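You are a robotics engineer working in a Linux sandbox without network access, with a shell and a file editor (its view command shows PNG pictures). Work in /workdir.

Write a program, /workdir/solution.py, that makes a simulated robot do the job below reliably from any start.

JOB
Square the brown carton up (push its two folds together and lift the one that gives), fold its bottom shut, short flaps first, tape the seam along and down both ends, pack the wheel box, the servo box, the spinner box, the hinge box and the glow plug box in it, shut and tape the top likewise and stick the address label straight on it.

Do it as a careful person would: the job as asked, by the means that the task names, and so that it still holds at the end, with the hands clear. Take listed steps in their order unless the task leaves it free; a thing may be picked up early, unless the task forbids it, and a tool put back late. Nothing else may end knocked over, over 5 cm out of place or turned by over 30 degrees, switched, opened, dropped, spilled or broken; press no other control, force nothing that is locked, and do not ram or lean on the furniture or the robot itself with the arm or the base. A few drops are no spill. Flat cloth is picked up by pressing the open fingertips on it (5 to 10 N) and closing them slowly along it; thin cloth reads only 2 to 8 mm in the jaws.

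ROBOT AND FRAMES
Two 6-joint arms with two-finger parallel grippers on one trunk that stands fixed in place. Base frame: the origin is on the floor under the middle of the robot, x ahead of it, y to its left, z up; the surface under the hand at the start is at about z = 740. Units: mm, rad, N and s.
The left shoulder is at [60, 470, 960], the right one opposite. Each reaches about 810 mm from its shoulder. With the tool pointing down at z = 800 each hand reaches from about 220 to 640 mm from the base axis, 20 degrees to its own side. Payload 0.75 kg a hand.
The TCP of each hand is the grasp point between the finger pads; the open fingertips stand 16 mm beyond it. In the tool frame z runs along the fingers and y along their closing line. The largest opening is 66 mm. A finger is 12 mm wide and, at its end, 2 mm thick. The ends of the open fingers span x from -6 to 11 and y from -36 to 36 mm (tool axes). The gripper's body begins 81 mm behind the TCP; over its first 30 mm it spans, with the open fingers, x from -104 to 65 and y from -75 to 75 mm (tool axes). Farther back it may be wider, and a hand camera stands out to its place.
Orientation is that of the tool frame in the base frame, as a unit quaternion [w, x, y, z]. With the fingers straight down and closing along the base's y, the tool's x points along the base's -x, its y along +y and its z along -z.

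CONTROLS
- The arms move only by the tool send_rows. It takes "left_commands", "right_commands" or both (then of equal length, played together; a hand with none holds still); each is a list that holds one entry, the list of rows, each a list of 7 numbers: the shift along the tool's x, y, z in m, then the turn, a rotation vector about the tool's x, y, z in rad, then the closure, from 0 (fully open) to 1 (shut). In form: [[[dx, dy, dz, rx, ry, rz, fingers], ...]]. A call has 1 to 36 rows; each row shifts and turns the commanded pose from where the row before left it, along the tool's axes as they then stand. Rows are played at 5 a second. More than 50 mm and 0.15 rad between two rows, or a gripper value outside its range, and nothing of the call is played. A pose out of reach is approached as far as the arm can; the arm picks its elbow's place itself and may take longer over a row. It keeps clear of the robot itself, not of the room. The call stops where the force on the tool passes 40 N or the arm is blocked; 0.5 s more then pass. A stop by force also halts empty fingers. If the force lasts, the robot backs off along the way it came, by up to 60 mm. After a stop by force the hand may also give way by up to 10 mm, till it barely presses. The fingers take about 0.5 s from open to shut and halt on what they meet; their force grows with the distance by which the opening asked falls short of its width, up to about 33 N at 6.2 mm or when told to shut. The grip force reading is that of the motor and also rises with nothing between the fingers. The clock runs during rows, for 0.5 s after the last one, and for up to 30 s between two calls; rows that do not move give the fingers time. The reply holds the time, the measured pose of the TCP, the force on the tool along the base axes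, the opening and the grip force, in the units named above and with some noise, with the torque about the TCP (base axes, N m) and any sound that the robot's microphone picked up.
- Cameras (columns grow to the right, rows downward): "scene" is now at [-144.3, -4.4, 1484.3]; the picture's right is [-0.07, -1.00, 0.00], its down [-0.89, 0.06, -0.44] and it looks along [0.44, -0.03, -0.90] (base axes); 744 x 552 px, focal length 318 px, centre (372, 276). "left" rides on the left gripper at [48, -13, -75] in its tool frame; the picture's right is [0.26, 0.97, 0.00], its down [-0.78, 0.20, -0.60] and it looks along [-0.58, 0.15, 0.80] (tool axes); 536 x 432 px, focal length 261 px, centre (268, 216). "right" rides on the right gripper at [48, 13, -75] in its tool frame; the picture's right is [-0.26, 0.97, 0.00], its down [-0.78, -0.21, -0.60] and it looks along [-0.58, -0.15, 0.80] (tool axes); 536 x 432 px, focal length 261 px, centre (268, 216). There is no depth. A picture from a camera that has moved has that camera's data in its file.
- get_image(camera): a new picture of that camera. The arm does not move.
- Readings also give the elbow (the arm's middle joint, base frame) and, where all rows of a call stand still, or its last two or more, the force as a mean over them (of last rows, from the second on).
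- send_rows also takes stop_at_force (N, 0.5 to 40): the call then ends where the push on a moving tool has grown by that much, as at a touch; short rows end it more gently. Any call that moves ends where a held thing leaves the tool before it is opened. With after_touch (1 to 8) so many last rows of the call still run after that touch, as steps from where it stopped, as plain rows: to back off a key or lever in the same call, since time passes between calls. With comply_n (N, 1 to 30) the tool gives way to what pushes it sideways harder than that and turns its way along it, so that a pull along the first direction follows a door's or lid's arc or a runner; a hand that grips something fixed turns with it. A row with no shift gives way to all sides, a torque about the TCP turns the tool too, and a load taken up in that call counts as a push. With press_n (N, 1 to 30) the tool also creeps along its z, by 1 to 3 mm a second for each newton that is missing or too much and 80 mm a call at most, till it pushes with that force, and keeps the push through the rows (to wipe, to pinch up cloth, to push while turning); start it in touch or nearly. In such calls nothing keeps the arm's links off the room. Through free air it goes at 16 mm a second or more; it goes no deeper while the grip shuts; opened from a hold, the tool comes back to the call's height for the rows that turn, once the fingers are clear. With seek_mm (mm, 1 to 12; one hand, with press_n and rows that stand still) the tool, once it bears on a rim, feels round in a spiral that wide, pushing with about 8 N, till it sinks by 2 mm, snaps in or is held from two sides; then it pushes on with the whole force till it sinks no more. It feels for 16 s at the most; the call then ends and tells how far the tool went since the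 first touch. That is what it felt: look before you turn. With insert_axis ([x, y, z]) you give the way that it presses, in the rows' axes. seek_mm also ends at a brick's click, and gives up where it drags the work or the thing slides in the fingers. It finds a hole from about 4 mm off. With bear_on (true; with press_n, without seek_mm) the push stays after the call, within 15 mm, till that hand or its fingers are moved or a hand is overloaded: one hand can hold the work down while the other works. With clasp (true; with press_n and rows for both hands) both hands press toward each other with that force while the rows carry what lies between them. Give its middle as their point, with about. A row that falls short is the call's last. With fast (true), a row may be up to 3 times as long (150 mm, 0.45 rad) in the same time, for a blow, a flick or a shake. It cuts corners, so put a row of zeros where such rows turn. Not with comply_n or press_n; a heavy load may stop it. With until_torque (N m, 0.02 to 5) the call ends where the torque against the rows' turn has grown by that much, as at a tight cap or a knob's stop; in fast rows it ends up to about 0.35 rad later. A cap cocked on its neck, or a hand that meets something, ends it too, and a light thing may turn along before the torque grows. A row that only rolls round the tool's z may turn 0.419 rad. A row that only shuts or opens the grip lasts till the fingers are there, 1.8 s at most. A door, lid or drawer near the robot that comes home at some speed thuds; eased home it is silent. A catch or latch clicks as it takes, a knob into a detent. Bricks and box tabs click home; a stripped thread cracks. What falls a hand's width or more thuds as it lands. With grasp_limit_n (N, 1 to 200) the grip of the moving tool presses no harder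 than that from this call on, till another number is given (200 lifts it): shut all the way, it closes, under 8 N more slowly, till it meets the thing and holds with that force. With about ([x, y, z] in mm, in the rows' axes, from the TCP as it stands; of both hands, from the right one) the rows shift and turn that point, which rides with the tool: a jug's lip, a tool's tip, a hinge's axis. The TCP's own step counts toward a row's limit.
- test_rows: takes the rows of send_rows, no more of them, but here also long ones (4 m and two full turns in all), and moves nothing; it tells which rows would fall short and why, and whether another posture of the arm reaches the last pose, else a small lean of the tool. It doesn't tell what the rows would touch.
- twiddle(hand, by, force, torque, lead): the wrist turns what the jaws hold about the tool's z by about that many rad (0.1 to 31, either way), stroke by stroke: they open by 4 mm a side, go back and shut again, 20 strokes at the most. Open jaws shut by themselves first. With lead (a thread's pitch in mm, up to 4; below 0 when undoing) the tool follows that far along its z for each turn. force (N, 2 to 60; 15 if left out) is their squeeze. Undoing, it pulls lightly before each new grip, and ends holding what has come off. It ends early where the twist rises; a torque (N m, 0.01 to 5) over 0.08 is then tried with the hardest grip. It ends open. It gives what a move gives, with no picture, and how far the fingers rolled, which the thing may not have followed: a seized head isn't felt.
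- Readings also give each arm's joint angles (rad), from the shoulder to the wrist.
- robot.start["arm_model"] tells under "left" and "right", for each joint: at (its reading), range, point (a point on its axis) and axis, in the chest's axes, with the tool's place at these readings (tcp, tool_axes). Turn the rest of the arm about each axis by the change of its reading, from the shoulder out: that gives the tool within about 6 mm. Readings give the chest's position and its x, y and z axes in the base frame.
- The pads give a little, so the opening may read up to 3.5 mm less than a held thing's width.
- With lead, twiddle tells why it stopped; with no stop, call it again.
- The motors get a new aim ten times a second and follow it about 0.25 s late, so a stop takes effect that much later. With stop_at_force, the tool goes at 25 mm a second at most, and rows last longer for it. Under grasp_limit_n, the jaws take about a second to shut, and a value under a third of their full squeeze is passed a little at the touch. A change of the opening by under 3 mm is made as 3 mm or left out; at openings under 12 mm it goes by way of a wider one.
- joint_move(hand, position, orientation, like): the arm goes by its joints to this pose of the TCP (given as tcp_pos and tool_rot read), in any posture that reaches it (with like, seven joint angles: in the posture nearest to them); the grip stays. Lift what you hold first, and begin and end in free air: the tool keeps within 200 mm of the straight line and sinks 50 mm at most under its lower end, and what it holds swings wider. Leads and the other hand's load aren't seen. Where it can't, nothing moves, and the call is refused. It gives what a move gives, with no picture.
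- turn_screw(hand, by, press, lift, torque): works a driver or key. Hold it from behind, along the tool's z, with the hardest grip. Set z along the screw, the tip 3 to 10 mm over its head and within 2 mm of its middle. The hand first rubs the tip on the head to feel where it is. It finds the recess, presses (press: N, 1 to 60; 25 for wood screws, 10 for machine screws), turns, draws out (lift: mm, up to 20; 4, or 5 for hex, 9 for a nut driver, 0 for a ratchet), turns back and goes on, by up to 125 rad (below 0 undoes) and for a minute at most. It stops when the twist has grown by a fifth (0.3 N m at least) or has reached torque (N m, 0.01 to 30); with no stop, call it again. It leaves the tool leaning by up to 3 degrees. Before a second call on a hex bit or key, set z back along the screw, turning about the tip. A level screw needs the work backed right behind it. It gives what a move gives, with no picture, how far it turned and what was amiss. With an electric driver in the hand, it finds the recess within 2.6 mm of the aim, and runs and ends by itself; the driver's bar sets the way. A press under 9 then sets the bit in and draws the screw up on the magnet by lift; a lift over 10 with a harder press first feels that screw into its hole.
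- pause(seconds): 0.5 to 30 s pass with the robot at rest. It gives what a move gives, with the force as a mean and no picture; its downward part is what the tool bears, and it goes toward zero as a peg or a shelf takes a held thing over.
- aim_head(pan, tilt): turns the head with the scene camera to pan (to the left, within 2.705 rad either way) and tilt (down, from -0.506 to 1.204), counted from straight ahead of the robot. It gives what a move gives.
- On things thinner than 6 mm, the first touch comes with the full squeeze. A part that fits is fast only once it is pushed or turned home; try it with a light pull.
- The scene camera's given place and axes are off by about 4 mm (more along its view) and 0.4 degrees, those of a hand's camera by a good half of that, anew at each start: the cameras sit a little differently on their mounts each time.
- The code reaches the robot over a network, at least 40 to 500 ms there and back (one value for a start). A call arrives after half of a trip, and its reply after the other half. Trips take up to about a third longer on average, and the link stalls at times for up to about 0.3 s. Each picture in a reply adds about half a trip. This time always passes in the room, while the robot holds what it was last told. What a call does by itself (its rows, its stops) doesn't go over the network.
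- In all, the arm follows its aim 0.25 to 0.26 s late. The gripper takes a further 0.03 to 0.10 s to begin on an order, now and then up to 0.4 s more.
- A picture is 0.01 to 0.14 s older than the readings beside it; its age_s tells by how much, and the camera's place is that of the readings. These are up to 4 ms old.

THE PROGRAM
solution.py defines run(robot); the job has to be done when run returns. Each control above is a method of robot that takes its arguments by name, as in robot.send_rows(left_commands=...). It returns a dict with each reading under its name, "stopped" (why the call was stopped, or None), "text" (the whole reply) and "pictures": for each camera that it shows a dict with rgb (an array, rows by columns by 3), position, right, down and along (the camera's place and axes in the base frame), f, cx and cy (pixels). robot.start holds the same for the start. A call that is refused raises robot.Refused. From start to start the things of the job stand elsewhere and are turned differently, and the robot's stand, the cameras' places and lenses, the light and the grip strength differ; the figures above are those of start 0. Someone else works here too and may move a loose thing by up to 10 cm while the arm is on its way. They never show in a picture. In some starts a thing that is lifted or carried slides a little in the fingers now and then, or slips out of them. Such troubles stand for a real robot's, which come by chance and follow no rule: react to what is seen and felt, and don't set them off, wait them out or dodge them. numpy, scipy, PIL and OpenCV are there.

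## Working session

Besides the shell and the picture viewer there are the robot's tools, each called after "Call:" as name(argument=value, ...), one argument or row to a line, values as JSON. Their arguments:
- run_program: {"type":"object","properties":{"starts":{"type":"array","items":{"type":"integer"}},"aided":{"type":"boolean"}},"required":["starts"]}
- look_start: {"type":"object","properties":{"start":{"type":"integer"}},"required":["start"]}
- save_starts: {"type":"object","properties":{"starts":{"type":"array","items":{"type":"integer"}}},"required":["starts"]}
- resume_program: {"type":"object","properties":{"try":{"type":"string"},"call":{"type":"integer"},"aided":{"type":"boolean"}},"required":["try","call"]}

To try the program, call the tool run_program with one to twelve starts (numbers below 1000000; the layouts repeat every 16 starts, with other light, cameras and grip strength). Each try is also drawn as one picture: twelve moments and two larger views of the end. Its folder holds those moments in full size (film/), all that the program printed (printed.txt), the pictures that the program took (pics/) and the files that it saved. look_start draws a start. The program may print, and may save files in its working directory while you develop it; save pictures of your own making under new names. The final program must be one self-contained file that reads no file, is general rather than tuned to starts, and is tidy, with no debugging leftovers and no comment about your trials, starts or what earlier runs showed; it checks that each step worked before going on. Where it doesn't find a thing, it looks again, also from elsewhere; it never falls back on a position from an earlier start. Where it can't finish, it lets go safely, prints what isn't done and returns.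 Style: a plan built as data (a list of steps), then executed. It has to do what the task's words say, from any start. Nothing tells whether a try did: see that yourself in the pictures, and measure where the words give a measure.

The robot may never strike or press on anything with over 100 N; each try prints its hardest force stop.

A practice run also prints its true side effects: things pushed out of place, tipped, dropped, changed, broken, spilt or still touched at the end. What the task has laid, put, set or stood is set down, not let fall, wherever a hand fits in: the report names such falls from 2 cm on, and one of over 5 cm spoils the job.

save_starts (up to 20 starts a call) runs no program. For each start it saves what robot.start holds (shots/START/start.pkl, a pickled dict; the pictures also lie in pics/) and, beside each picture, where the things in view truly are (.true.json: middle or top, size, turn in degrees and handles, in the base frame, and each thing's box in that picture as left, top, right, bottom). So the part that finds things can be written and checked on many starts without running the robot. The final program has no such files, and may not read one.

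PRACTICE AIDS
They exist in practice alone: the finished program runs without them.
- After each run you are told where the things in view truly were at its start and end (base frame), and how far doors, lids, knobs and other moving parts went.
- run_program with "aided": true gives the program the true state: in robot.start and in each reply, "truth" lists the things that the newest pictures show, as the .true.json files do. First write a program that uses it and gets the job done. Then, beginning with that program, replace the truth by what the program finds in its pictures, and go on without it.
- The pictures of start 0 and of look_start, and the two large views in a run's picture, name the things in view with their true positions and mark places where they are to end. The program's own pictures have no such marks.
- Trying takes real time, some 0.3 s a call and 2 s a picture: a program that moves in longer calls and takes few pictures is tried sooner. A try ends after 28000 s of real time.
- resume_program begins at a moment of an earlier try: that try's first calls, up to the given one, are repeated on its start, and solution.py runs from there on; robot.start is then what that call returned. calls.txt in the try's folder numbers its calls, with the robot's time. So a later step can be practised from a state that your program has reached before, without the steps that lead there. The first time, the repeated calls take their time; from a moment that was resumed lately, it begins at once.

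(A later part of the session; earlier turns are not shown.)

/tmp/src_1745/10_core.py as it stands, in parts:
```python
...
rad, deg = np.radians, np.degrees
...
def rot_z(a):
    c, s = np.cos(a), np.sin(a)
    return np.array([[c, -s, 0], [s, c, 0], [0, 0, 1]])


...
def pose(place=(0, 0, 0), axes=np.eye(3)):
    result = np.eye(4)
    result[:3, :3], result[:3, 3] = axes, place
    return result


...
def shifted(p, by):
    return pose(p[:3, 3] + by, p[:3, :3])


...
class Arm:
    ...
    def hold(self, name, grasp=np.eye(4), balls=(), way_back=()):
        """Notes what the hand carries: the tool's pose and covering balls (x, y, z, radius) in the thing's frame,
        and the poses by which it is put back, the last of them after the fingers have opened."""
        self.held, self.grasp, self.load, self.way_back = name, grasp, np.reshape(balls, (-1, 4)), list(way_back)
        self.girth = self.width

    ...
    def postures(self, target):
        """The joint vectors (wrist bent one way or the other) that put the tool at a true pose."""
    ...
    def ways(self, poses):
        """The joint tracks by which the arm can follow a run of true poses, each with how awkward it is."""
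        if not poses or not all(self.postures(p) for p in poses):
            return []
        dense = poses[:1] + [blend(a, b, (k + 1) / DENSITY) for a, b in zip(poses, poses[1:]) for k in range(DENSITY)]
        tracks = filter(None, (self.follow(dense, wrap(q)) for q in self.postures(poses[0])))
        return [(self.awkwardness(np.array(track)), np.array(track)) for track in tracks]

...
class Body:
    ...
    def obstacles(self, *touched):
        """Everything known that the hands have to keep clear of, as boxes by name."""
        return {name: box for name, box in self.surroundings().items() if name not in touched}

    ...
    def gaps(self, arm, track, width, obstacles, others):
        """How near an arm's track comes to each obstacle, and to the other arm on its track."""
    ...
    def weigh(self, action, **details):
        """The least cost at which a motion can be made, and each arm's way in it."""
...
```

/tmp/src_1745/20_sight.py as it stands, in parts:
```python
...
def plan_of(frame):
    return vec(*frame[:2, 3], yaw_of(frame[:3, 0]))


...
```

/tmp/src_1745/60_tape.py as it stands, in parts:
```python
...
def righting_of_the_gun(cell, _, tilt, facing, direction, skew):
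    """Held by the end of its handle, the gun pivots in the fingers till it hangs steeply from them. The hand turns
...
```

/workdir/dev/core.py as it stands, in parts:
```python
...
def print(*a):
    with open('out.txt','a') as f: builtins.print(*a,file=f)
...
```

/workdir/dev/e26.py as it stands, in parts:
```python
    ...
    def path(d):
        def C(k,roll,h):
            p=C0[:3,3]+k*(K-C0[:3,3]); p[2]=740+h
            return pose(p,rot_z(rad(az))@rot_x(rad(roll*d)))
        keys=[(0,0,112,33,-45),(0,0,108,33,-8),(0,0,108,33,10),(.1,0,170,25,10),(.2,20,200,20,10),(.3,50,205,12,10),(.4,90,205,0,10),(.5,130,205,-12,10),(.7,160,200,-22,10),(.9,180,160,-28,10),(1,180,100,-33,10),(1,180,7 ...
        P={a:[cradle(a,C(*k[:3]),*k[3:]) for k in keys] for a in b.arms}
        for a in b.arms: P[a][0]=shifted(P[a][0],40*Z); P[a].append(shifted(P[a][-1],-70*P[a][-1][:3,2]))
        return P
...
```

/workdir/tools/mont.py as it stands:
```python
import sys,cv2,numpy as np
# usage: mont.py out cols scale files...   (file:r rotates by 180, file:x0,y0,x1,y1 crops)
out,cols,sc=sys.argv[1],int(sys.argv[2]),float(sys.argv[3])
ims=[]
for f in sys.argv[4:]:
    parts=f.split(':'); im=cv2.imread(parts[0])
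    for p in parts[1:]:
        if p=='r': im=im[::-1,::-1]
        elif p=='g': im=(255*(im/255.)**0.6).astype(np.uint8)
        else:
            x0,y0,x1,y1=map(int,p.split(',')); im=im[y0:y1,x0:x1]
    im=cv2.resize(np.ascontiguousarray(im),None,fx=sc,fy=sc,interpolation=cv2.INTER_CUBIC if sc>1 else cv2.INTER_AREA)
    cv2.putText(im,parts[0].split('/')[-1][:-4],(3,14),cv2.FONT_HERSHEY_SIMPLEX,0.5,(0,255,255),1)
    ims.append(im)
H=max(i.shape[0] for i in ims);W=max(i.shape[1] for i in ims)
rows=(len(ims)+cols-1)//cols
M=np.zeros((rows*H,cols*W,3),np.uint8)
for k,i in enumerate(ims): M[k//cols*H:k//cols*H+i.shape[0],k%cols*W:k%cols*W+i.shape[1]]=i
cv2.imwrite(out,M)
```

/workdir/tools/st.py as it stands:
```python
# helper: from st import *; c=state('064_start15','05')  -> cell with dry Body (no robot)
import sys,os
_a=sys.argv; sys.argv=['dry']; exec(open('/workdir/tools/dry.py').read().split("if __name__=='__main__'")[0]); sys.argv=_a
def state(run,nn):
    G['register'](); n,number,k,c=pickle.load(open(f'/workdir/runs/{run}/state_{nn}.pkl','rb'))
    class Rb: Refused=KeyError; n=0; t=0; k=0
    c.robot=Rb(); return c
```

View /tmp/m.png

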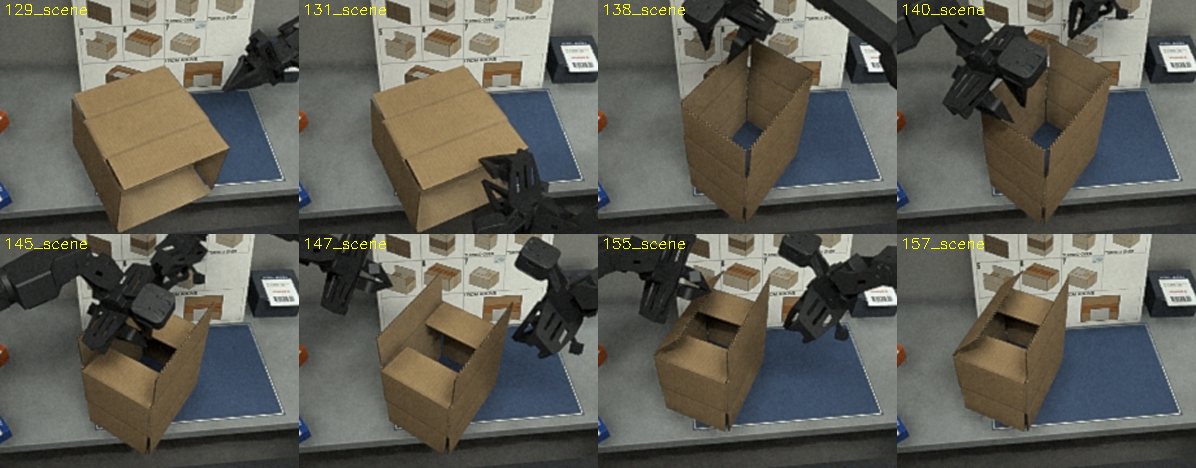

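```bash
cd /workdir; a=$(ls runs/133_start206/pics/*scene.png | tail -1); b=$(ls runs/133_start214/pics/*scene.png | tail -6 | head -2 | sed 's/$/:270,170,500,350/'); python3 tools/mont.py /tmp/m.png 3 1.5 $a:330,170,620,350 $b; cat > /tmp/t2.py <<'E'
import sys,time; sys.path.insert(0,'/workdir/tools')
from st import *
c=state('126_start174','09')
globals().update(G)
a=c.right; a.hold(None); print(plan_of(c.gun_place))
c.gun=pose((322,-450,765),rot_z(rad(-15))@np.diag([1,-1,-1]))
for dx,dy in((0,0),(0,20),(0,-20),(10,30)):
  g=c.gun; c.gun=shifted(g,(dx,dy,0)); print(dx,dy,c.weigh(righting_of_the_gun)[0]); c.gun=g
for _,o in righting_of_the_gun.options[:10]:
    run=righting_of_the_gun.make(c,a,**o); W=a.ways(run)
    bad=[i for i,p in enumerate(run) if not a.postures(p)]
    k=next((k for k in range(1,len(run)+1) if not a.ways(run[:k])),None)
    print(list(o.values()),'unreach',bad,'breaks',k,[({k:round(v) for k,v in c.gaps(a,t,50,c.obstacles('gun handle','gun head'),[c.left.aim]).items() if v<0}) for w,t in W])
E
python3 /tmp/t2.py; grep -v "send_rows$\|get_image$\|pause$\|joint_move$" runs/133_start208/calls.txt | head; ls runs/133_start208
```

```text
[ 469.8 -487.2    0. ]
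0 0 inf
0 20 inf
0 -20 inf
10 30 inf
[0, 1, 1, 0] unreach [8] breaks 9 []
[0, 1, 1, 12] unreach [8] breaks 9 []
[0, 1, -1, 0] unreach [8] breaks 6 []
[0, -1, 1, 0] unreach [8] breaks 9 []
[-15, 1, 1, 0] unreach [7, 8] breaks 8 []
[0, 1, 1, -12] unreach [8] breaks 9 []
[0, 1, -1, 12] unreach [8] breaks 6 []
[0, -1, 1, 12] unreach [8] breaks 9 []
[0, -1, -1, 0] unreach [8] breaks 9 []
[-15, 1, 1, 12] unreach [7, 8] breaks 8 []
3 3.0 s aim_head
calls.txt
film
film.png
pics
printed.txt
solution.py
```

View /tmp/m.png

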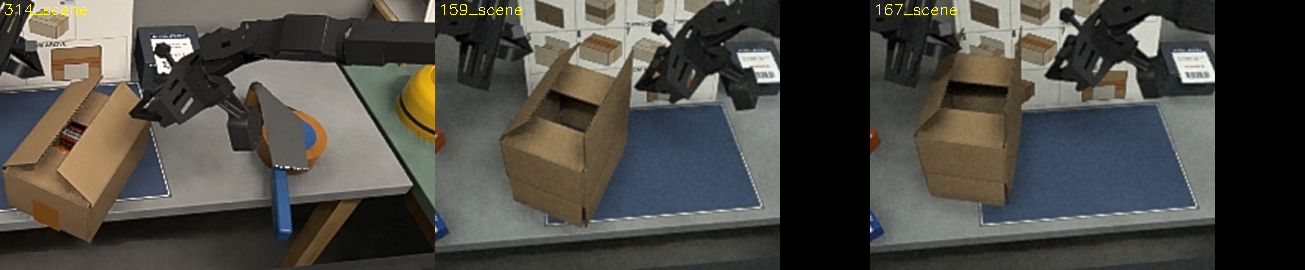

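```bash
cd /workdir; sed -n 238,294p src/50_carton.py; grep -n "def outward" -A4 src/10_core.py; grep -n "def frame" -A10 src/20_sight.py src/30_finders.py | head -30; grep -n "^LONG\|^SHORT\|^LENGTH\|LONG_HINGE.*=" src/*.py | cut -c1-170
```

```text
# The share of the way, the roll, the height of the grip, the hands' tilt, how far they press, the speed.
TURNING = [(0, 0, 152, 33, -45, 0), (0, 0, 108, 33, -8, 100), (0, 0, 108, 33, 10, 30), (0, 0, 108, 33, 10, 30),
           (0.1, 0, 170, 25, 10, 100), (0.2, 20, 200, 20, 10, 100), (0.3, 50, 205, 12, 10, 120),
           (0.4, 90, 205, 0, 10, 120), (0.5, 130, 205, -12, 10, 120), (0.7, 160, 200, -22, 10, 120),
           (0.9, 180, 160, -28, 10, 120), (1, 180, 108, -33, 10, 100), (1, 180, 80, -33, 10, 40),
           (1, 180, 80, -33, -12, 30)]
DIAGONAL = np.arctan2(WIDTH / 2 + CARD, LENGTH / 2 + CARD)


@motion(BOTH, FULL_OPENING, shared=choices(direction=(1, -1)), steeper=(0, 6, 12))
def roll_over(cell, arm, direction, steeper):
    """Open fingers take two opposite corners between them, and roll the carton over about that diagonal."""
    first, last = cell.carton.plan - (0, 0, DIAGONAL), cell.packing_place + (0, 0, DIAGONAL)
    out, run = -arm.sign * X, []
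    for share, roll, height, tilt, press, _ in TURNING:
        frame = on_bench(*(first + share * (last - first))) @ pose(height * Z, rot_x(direction * rad(roll)))
        axes = tool_axes(-Z * np.tan(rad(tilt + steeper * (share == 0))) - out, x=Z)
        run.append(frame @ tool_at((107.4 - press) * out - arm.sign * 12.4 * Y, axes,
                                   TIP + np.interp(tilt, (-10, 10), (-8.5, 8.5)) * X))
    return run + [shifted(run[-1], -70 * run[-1][:3, 2])]


def turn_over(cell):
    if cell.carton.stance == 'upright':
        return shift_carton(cell, cell.packing_place)
    cell.move(legs(cell.approach(roll_over), 1), speed=[key[5] for key in TURNING[1:]] + [80])
    cell.carton = Carton('upright', cell.packing_place, PI - cell.carton.corner)


def is_upright(cell):
    unturned = Carton('bottom up', cell.taping_place, flaps=[PI / 2] * 4)
    return cell.see_carton(unturned).stance == 'upright' and stands_at(cell, cell.packing_place)


# ---------------------------------------------------------------- the flaps

SHORT, LONG = [1, 3], [0, 2]

# The flap's angle, the fingertip's distance from its crease and from its middle, the hand's outward tilt and width.
SHORT_FOLD = [(0, 60, 8, 15, 30), (20, 60, 8, 15, 30), (40, 60, 8, 16, 30), (60, 60, 10, 20, 30), (75, 58, 14, 22, 30),
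              (90, 56, 18, 22, 22), (110, 55, 25, 17, 14), (130, 55, 25, 13, 14), (145, 55, 25, 8, 14),
              (160, 55, 25, 3, 14), (172, 55, 25, 0, 14)]


def on_flap(out, angle, radius, off=0):
    """A point off a flap's outer face in the carton's frame, given the side it is on and its fold in degrees."""
    hinge = out * (LENGTH / 2, WIDTH / 2, 0) + (SHORT_HINGE if out[0] else LONG_HINGE) * Z
    c, s = np.cos(rad(angle)), np.sin(rad(angle))
    return hinge + radius * (c * Z - s * out) + (CARD + off) * (c * out + s * Z)


def leading_edge(tilt, angle, facing):
    """The edge of the fingertips that meets a flap which is folded by an angle, with the hand tilted outward."""
    return TIP + 8.5 * facing * np.interp(tilt + angle, (80, 100), (1, -1)) * X


246:    def outward(self, p):
247-        """The level direction from the shoulder to a pose."""
248-        return heading(yaw_of(p[:3, 3] - self.shoulder))
249-
250-    def postures(self, target):
src/20_sight.py:230:LENGTH, WIDTH, CARD = 220.0, 150.0, 3.5
src/20_sight.py:231:LONG_HINGE, SHORT_HINGE, FLAP = 51.0, 47.0, 75.0
src/20_sight.py:270:        height = LONG_HINGE + (1 if stance == 'upright' else FLAP)
src/50_carton.py:275:SHORT, LONG = [1, 3], [0, 2]
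src/50_carton.py:278:SHORT_FOLD = [(0, 60, 8, 15, 30), (20, 60, 8, 15, 30), (40, 60, 8, 16, 30), (60, 60, 10, 20, 30), (75, 58, 14, 22, 30),
```

```bash
cd /workdir; wc -l src/*; cat src/60_tape.py
```

```text
   662 src/10_core.py
   379 src/20_sight.py
   158 src/30_finders.py
   200 src/40_cell.py
   388 src/50_carton.py
   257 src/60_tape.py
   229 src/70_boxes.py
   115 src/80_label.py
    72 src/90_plan.py
  2460 total
# ---------------------------------------------------------------- taping

GUN_BALLS = np.array([(-45, 0, 0, 20), (-15, 0, 0, 20), (15, 0, 0, 20), (50, 0, 0, 24), (131, 27, 0, 58),
                      (180, 0, 0, 36), (210, -18, 0, 32), (235, -30, 0, 28)], float)

# The roller's way in the carton's frame: along the seam, height, and the gun's forward lean in degrees.
# It lies inside the carton by as much as the soft arm needs to press the tape on.
TO_THE_FIRST_END = [(-160, 20, 0), (-140, 4, 0), (-134, 11, 0)]
ONTO_THE_TOP = [(-102, 66, 0), (-104, 76, 0), (-104, 76, 0), (-100, 51, 0), (-90, 51, 5), (-75, 51, 10), (-50, 51, 15)]
ALONG_THE_SEAM = [(0, 51, 20), (50, 51, 25), (90, 52, 30), (108, 54, 35), (130, 64, 45), (144, 76, 60), (141, 68, 70)]
TO_THE_SECOND_END = [(136, 45, 84), (128, 45, 84)]
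CUTTING = [(112, 11, 55), (122, 11, 40), (135, 11, 32), (165, 11, 32), (190, 26, 20)]
RETURNING = [(170, 135, 20), (-160, 135, 0)]
SKETCH = (TO_THE_FIRST_END[1:2] + ONTO_THE_TOP[::6] + ALONG_THE_SEAM[3:4] + TO_THE_SECOND_END[:1] + [(100, 18, 84)]
          + CUTTING[2:] + RETURNING)
PRIED = 2.5  # by how much the gun may force the fingers apart
DRIFTS = (8, 15, 0, 8)  # guesses at how far the leaning gun's weight bends the roller aside, unseen by the motors

# Where the tape has to show.
SEAM_SPOTS = grid(range(-95, 96, 19), [0], LONG_HINGE + CARD)
END_SPOTS = np.array([(LENGTH / 2 + CARD, 0, LONG_HINGE - depth) for depth in (9, 18, 27, 36)])


def gun_at(frame, along, height, lean):
    return frame @ tool_at(vec(along, 0, height), np.column_stack([-Z, -X, Y]) @ rot_z(rad(lean)), ROLLER)


def gun_ready(carton):
    """Where the gun hangs nose down beside the carton."""
    return gun_at(carton.base, -160, 215, 0)


def strip(carton, keys, drift=0):
    """The gun's poses along part of a strip. Low down it leans less, to keep the hand above the robot's stand."""
    return [gun_at(carton.frame @ pose(-drift * np.sin(rad(lean)) * Y), along, height,
                   min(lean, np.interp(carton.frame[2, 3] + height - BENCH, (40, 98, 130), (64, 76, 84))))
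            for along, height, lean in keys]


def raising(cell, roll, swivel):
    """The gun's poses as it is tipped up steeply on its nose, so that it does not twist in the fingers, and then
    lifted. A little roll and swivel at the outset lead the wrist past its limits."""
    end, yaw, nose = gun_ready(cell.carton), yaw_of(cell.gun[:3, 0]), apply(cell.gun, NOSE)
    poses = []
    for share in np.linspace(0, 1, 4):
        axes = rot_z(yaw + share * rad(swivel)) @ rot_y(share * PI / 4) @ rot_x(rad(roll) * (1 - share ** 2))
        poses.append(tool_at(nose - 54 * share * heading(yaw), axes, NOSE))
    yaw += rad(swivel)
    first, last, turn = apply(poses[-1], HELD_AT), apply(end, HELD_AT), (yaw_of(end[:3, 2]) - yaw) % (2 * PI)
    too_far = cell.right.outward(cell.gun) * max(0, norm((cell.gun[:3, 3] - cell.right.shoulder)[:2]) - 350)
    for share, dip, rise, drawn_in in ((0, 59, 0, 0.8), (0.1, 62, 0.5, 1), (0.3, 66, 0.9, 1), (0.45, 70, 1, 0.7),
                                       (0.6, 75, 1, 0.4), (0.8, 85, 1, 0.2), (1, 90, 1, 0)):
        axes = rot_z(yaw + share * turn) @ rot_y(rad(dip))
        first[2] = (nose + axes @ (HELD_AT - NOSE))[2]
        place = first + (last - first) * (share ** 1.5, share ** 1.5, rise) - drawn_in * too_far
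        poses.append(tool_at(place, axes, HELD_AT))
    return poses


def gun_grasp(tilt):
    return tool_at(HELD_AT - 16 * Z, tool_axes((np.sin(rad(tilt)), 0, -np.cos(rad(tilt))), y=-Y), 17 * Z)


@motion('right', 50, ('gun handle', 'gun head', 'carton'), tilt=(37, 44, 30), roll=(0, 5, 9), swivel=(10, 30))
def work_with_the_gun(cell, _, tilt, roll, swivel):
    """From where the hand looks at the gun, where it grasps it, how it lifts it, and a sketch of the taping."""
    run = [gun @ gun_grasp(tilt) for gun in raising(cell, roll, swivel) + strip(cell.carton, SKETCH)]
    return [shifted(run[0], cell.gun[:3, :3] @ by) for by in ((-50, -15, 125), (-5, -roll, 60))] + run


@motion('right', 50, ('gun handle', 'gun head'), tilt=(0, -15), facing=(1, -1), direction=(1, -1), skew=(0, 12, -12))
def righting_of_the_gun(cell, _, tilt, facing, direction, skew):
    """Held by the end of its handle, the gun pivots in the fingers till it hangs steeply from them. The hand turns
    it plate first, tips it past the vertical, stands it on its nose in its place, and lets it down."""
    def hand(gun, ahead, up, tipped=0):
        axes = tool_axes((np.tan(rad(tilt + tipped)), 0, -1), y=-facing * Y)
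        return on_bench(*plan_of(gun)) @ pose((ahead, 0, gun[2, 3] - BENCH + up), axes)

    home, turn = cell.gun_place @ pose(axes=rot_z(rad(skew))), direction * PI * (cell.gun[2, 2] < 0)
    lifting = [hand(cell.gun, *key) for key in ((0, 125), (0, 60), (0, 0), (20, 130), (80, 320))]
    turning = [blend(lifting[-1], hand(home, 130, 320), share) @ pose(axes=rot_z(share * turn))
               for share in (0.25, 0.5, 0.75, 1)]
    laying = [(140, 320, 55)] + [(245 * (1 - np.cos(rad(dip))), 245 * np.sin(rad(dip)), 0.8 * dip)
                                 for dip in np.linspace(68, 0, 6)] + [(0, 90)]
    return lifting + turning + [hand(home, *key) @ pose(axes=rot_z(turn)) for key in laying]


def grasp_gun(cell, action):
    """Grasps the handle in the best way of a motion that begins so. Returns that way."""
    arm = cell.right

    def gun_stays():
        before = cell.gun
        cell.gun = find_gun(cell.look(arm), (before @ pose(ROLL_MIDDLE), (120, 120)), before[2, 2])
        if cell.gun is None:
            cell.gun = before
            cell.see_gun()
        distance, angle = gap(before, cell.gun)
        return distance < 20 and angle < 0.15

    way = cell.approach(action, gun_stays)[arm]
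    cell.move({arm: way.run[1]})
    cell.settle(arm)
    cell.move({arm: way.run[2]}, speed=90, dwell=1)
    cell.pinch('handle', {arm: 22}, 5)
    return way


def right_gun(cell):
    """Brings the gun back to its place from wherever it has fallen, and the right way up."""
    arm, way = cell.right, grasp_gun(cell, righting_of_the_gun)
    arm.hold('tape gun', pose(axes=tool_axes(X, y=Y)), GUN_BALLS, way.run[8:])
    cell.move({arm: way.run[3:9]}, speed=100)
    cell.make_sure_of(arm)
    cell.put_back(arm)
    cell.gun = cell.gun_place
    cell.park(arm)


def take_gun(cell):
    arm = cell.right
    if arm.held:
        cell.put_back(arm)
    cell.see_gun()
    if cell.gun[2, 2] < 0 or not cell.weigh(work_with_the_gun)[1]:
        right_gun(cell)
        cell.see_gun()
    way = grasp_gun(cell, work_with_the_gun)
    home = cell.supposing(gun=cell.gun_place).weigh(
        work_with_the_gun._replace(options=choices(tilt=[way.option['tilt']], roll=(0, 5, 9), swivel=(10, 30))))[1]
    arm.hold('tape gun', gun_grasp(way.option['tilt']), GUN_BALLS, (home[arm] if home else way).run[12:0:-1])
    cell.move({arm: way.run[3:13]}, speed=[100] * 3 + [150] * 7)
    cell.make_sure_of(arm)


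def holds_gun(cell):
    """Whether the head sees the gun in the hand, sitting so that it can be worked; notes how it sits there."""
    arm = cell.right
    if not arm.held:
        return False
    view = cell.look()
    view.balls, view.doubtful = [part[:-len(GUN_BALLS)] for part in view.balls], np.zeros_like(view.doubtful)
    gun = find_held_gun(view, arm.at @ inverse(arm.grasp))
    if gun is None:
        return False
    grasp = inverse(gun) @ arm.at
    way_back = [p @ inverse(arm.grasp) @ grasp for p in arm.way_back]
    arm.grasp, arm.way_back = grasp, way_back if arm.ways(way_back) else arm.way_back
    return bool(arm.ways([gun @ grasp for gun in strip(cell.carton, SKETCH)]))


@motion('left', FULL_OPENING, tilt=(50, 42, 34), facing=(1, -1))
def hold_on_both_flaps(cell, _, tilt, facing):
    axes = tool_axes(-Z - np.tan(rad(tilt)) * X, y=facing * Y)
    return [cell.carton.frame @ tool_at(vec(55, 0, z), axes, TIP - 8.5 * facing * X) for z in (112, 87, 26)]


@motion('left', 0, lean=(0.6, 0.9, 1.2))
def hold_beside_the_seam(cell, _, lean):
    axes = tool_axes((-lean, 1, -1), x=Y)
    return [cell.carton.frame @ tool_at(vec(30, -56, z), axes, TIP - 8.5 * X) for z in (100, 34)]


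def tape_seam(cell):
    """The left hand holds the flaps shut while the gun runs up one end, along the seam and down the other end.
    The fingers let the gun twist at little more than the force that the tape needs. So on each end the roller presses
    in by small steps until the tape is heard to take, and keeps pressing further in as it rolls."""
    (left, right), sag = cell.arms, np.zeros(3)

    def roll(keys, speed=35):
        guns = strip(cell.carton, keys, DRIFTS[cell.attempt])
        cell.move({right: [shifted(gun, -sag) @ right.grasp for gun in guns]}, speed)

    def press_on(steps, height, lean):
        girth = right.width
        for along in steps:
            roll([(along, height, lean)])
            if 'rip' in cell.heard or right.width > girth + PRIED:
                break
        return along

    if cell.attempt and not holds_gun(cell):
        take_gun(cell)
        if not holds_gun(cell):
            raise Trouble('the tape gun does not sit well in the hand')
    holding = cell.approach(hold_on_both_flaps)
    cell.settle(left)
    cell.move(legs(holding, 1), speed=50)
    cell.carton = with_flaps(cell.carton, LONG, 90)
    cell.move({right: gun_ready(cell.carton) @ right.grasp})
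    roll(TO_THE_FIRST_END[:1], 120)
    cell.settle(right)
    roll(TO_THE_FIRST_END[1:], 70)
    roll([(press_on(range(-112, -79, 4), 11, 0) + 10, 52, 0)] + ONTO_THE_TOP)
    cell.move({left: shifted(left.goal, vec(0, 20, 60))})
    holding = cell.choose(hold_beside_the_seam)
    cell.swing(holding, {left: 0})
    cell.move(legs(holding, 1), speed=50)
    roll(ALONG_THE_SEAM, 45)
    seam = cell.carton.frame[:3, 0]
    sag = apply(right.at @ inverse(right.grasp), ROLLER) - apply(right.goal @ inverse(right.grasp), ROLLER)
    sag -= seam * (sag @ seam)
    roll(TO_THE_SECOND_END, 20)
    roll([(press_on(range(120, 87, -4), 45, 84) - 10, 11, 84)] + CUTTING, [35] * 4 + [60] * 2)
    cell.move(legs(holding, 0, 1))
    cell.park(left)
    sag = np.zeros(3)
    roll(RETURNING, 150)
    cell.move({right: gun_ready(cell.carton) @ right.grasp})
    cell.make_sure_of(right)


def shows_tape(view, carton, spots):
    """Whether tape shows, by its redder colour, at those of some spots on the carton that are in view."""
    on, beside = (np.mean([view.at(apply(carton.frame, spots + y * Y), view.redness) for y in offsets], 0)
                  for offsets in ((-12, -7, 7, 12), (-54, -44, 44, 54)))
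    seen = view.sees(apply(carton.frame, spots))
    return seen.any() and (on > 1.2 * beside)[seen].all()


def is_taped(cell):
    """Whether the head sees tape all along the seam and down the end that faces it."""
    return shows_tape(carton=cell.see_carton(), view=cell.look(), spots=np.vstack([SEAM_SPOTS, END_SPOTS]))


def hidden_end_is_taped(cell):
    arm, frame = cell.right, cell.carton.frame
    spots = END_SPOTS * (-1, 1, 1)
    target, eyes = apply(frame, spots[1]), apply(frame, [(-250, 70, 130), (-230, 100, 160), (-215, 130, 200)])
    if not cell.visit({arm: [cell.camera_at(arm, eye, target, yaw_of(target - eye) + roll)
                             for eye in eyes for roll in (0, 0.6, -0.6)]}, {arm: FULL_OPENING}):
        raise Trouble("no way is found to look at the carton's hidden end")
    return shows_tape(cell.look(arm), cell.carton, spots)


def mend_tape(cell):
    """Tapes once more, if a first look has found the hidden end bare."""
    if cell.attempt:
        tape_seam(cell)
        return_gun(cell)


def return_gun(cell):
    if cell.right.held:
        holds_gun(cell)
        cell.put_back(cell.right)
    elif not gun_is_back(cell):
        right_gun(cell)
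    cell.park(cell.right)


def gun_is_back(cell):
    if cell.right.held:
        return False
    cell.see_gun()
    distance, angle = gap(cell.gun_place, cell.gun)
    return distance < 35 and angle < rad(20)
```

```bash
cd /workdir; cat /tmp/t2.py; cat tools/st.py; cat dev/x4.py
```

```text
import sys,time; sys.path.insert(0,'/workdir/tools')
from st import *
c=state('126_start174','09')
globals().update(G)
a=c.right; a.hold(None); print(plan_of(c.gun_place))
c.gun=pose((322,-450,765),rot_z(rad(-15))@np.diag([1,-1,-1]))
for dx,dy in((0,0),(0,20),(0,-20),(10,30)):
  g=c.gun; c.gun=shifted(g,(dx,dy,0)); print(dx,dy,c.weigh(righting_of_the_gun)[0]); c.gun=g
for _,o in righting_of_the_gun.options[:10]:
    run=righting_of_the_gun.make(c,a,**o); W=a.ways(run)
    bad=[i for i,p in enumerate(run) if not a.postures(p)]
    k=next((k for k in range(1,len(run)+1) if not a.ways(run[:k])),None)
    print(list(o.values()),'unreach',bad,'breaks',k,[({k:round(v) for k,v in c.gaps(a,t,50,c.obstacles('gun handle','gun head'),[c.left.aim]).items() if v<0}) for w,t in W])
# helper: from st import *; c=state('064_start15','05')  -> cell with dry Body (no robot)
import sys,os
_a=sys.argv; sys.argv=['dry']; exec(open('/workdir/tools/dry.py').read().split("if __name__=='__main__'")[0]); sys.argv=_a
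def state(run,nn):
    G['register'](); n,number,k,c=pickle.load(open(f'/workdir/runs/{run}/state_{nn}.pkl','rb'))
    class Rb: Refused=KeyError; n=0; t=0; k=0
    c.robot=Rb(); return c
def peek(cell,arm,eye,target):
    eye,target=apply(cell.carton.frame,eye),apply(cell.carton.frame,target); az=yaw_of(target-eye)
    try:
        if cell.visit({arm:[cell.camera_at(arm,eye,target,az+r) for r in(0,PI,.5,-.5,2.5,-2.5,1.5,-1.5)]},{arm:66}): cell.look(arm)
        else: log('no peek',eye)
        cell.park(arm)
    except Trouble: pass
def experiment(cell,number):
    if not steps(cell,number,LAST) or LAST<99: return
    peek(cell,cell.left,(290,-20,110),(110,0,10)); peek(cell,cell.right,(-260,70,130),(-110,0,10))
```

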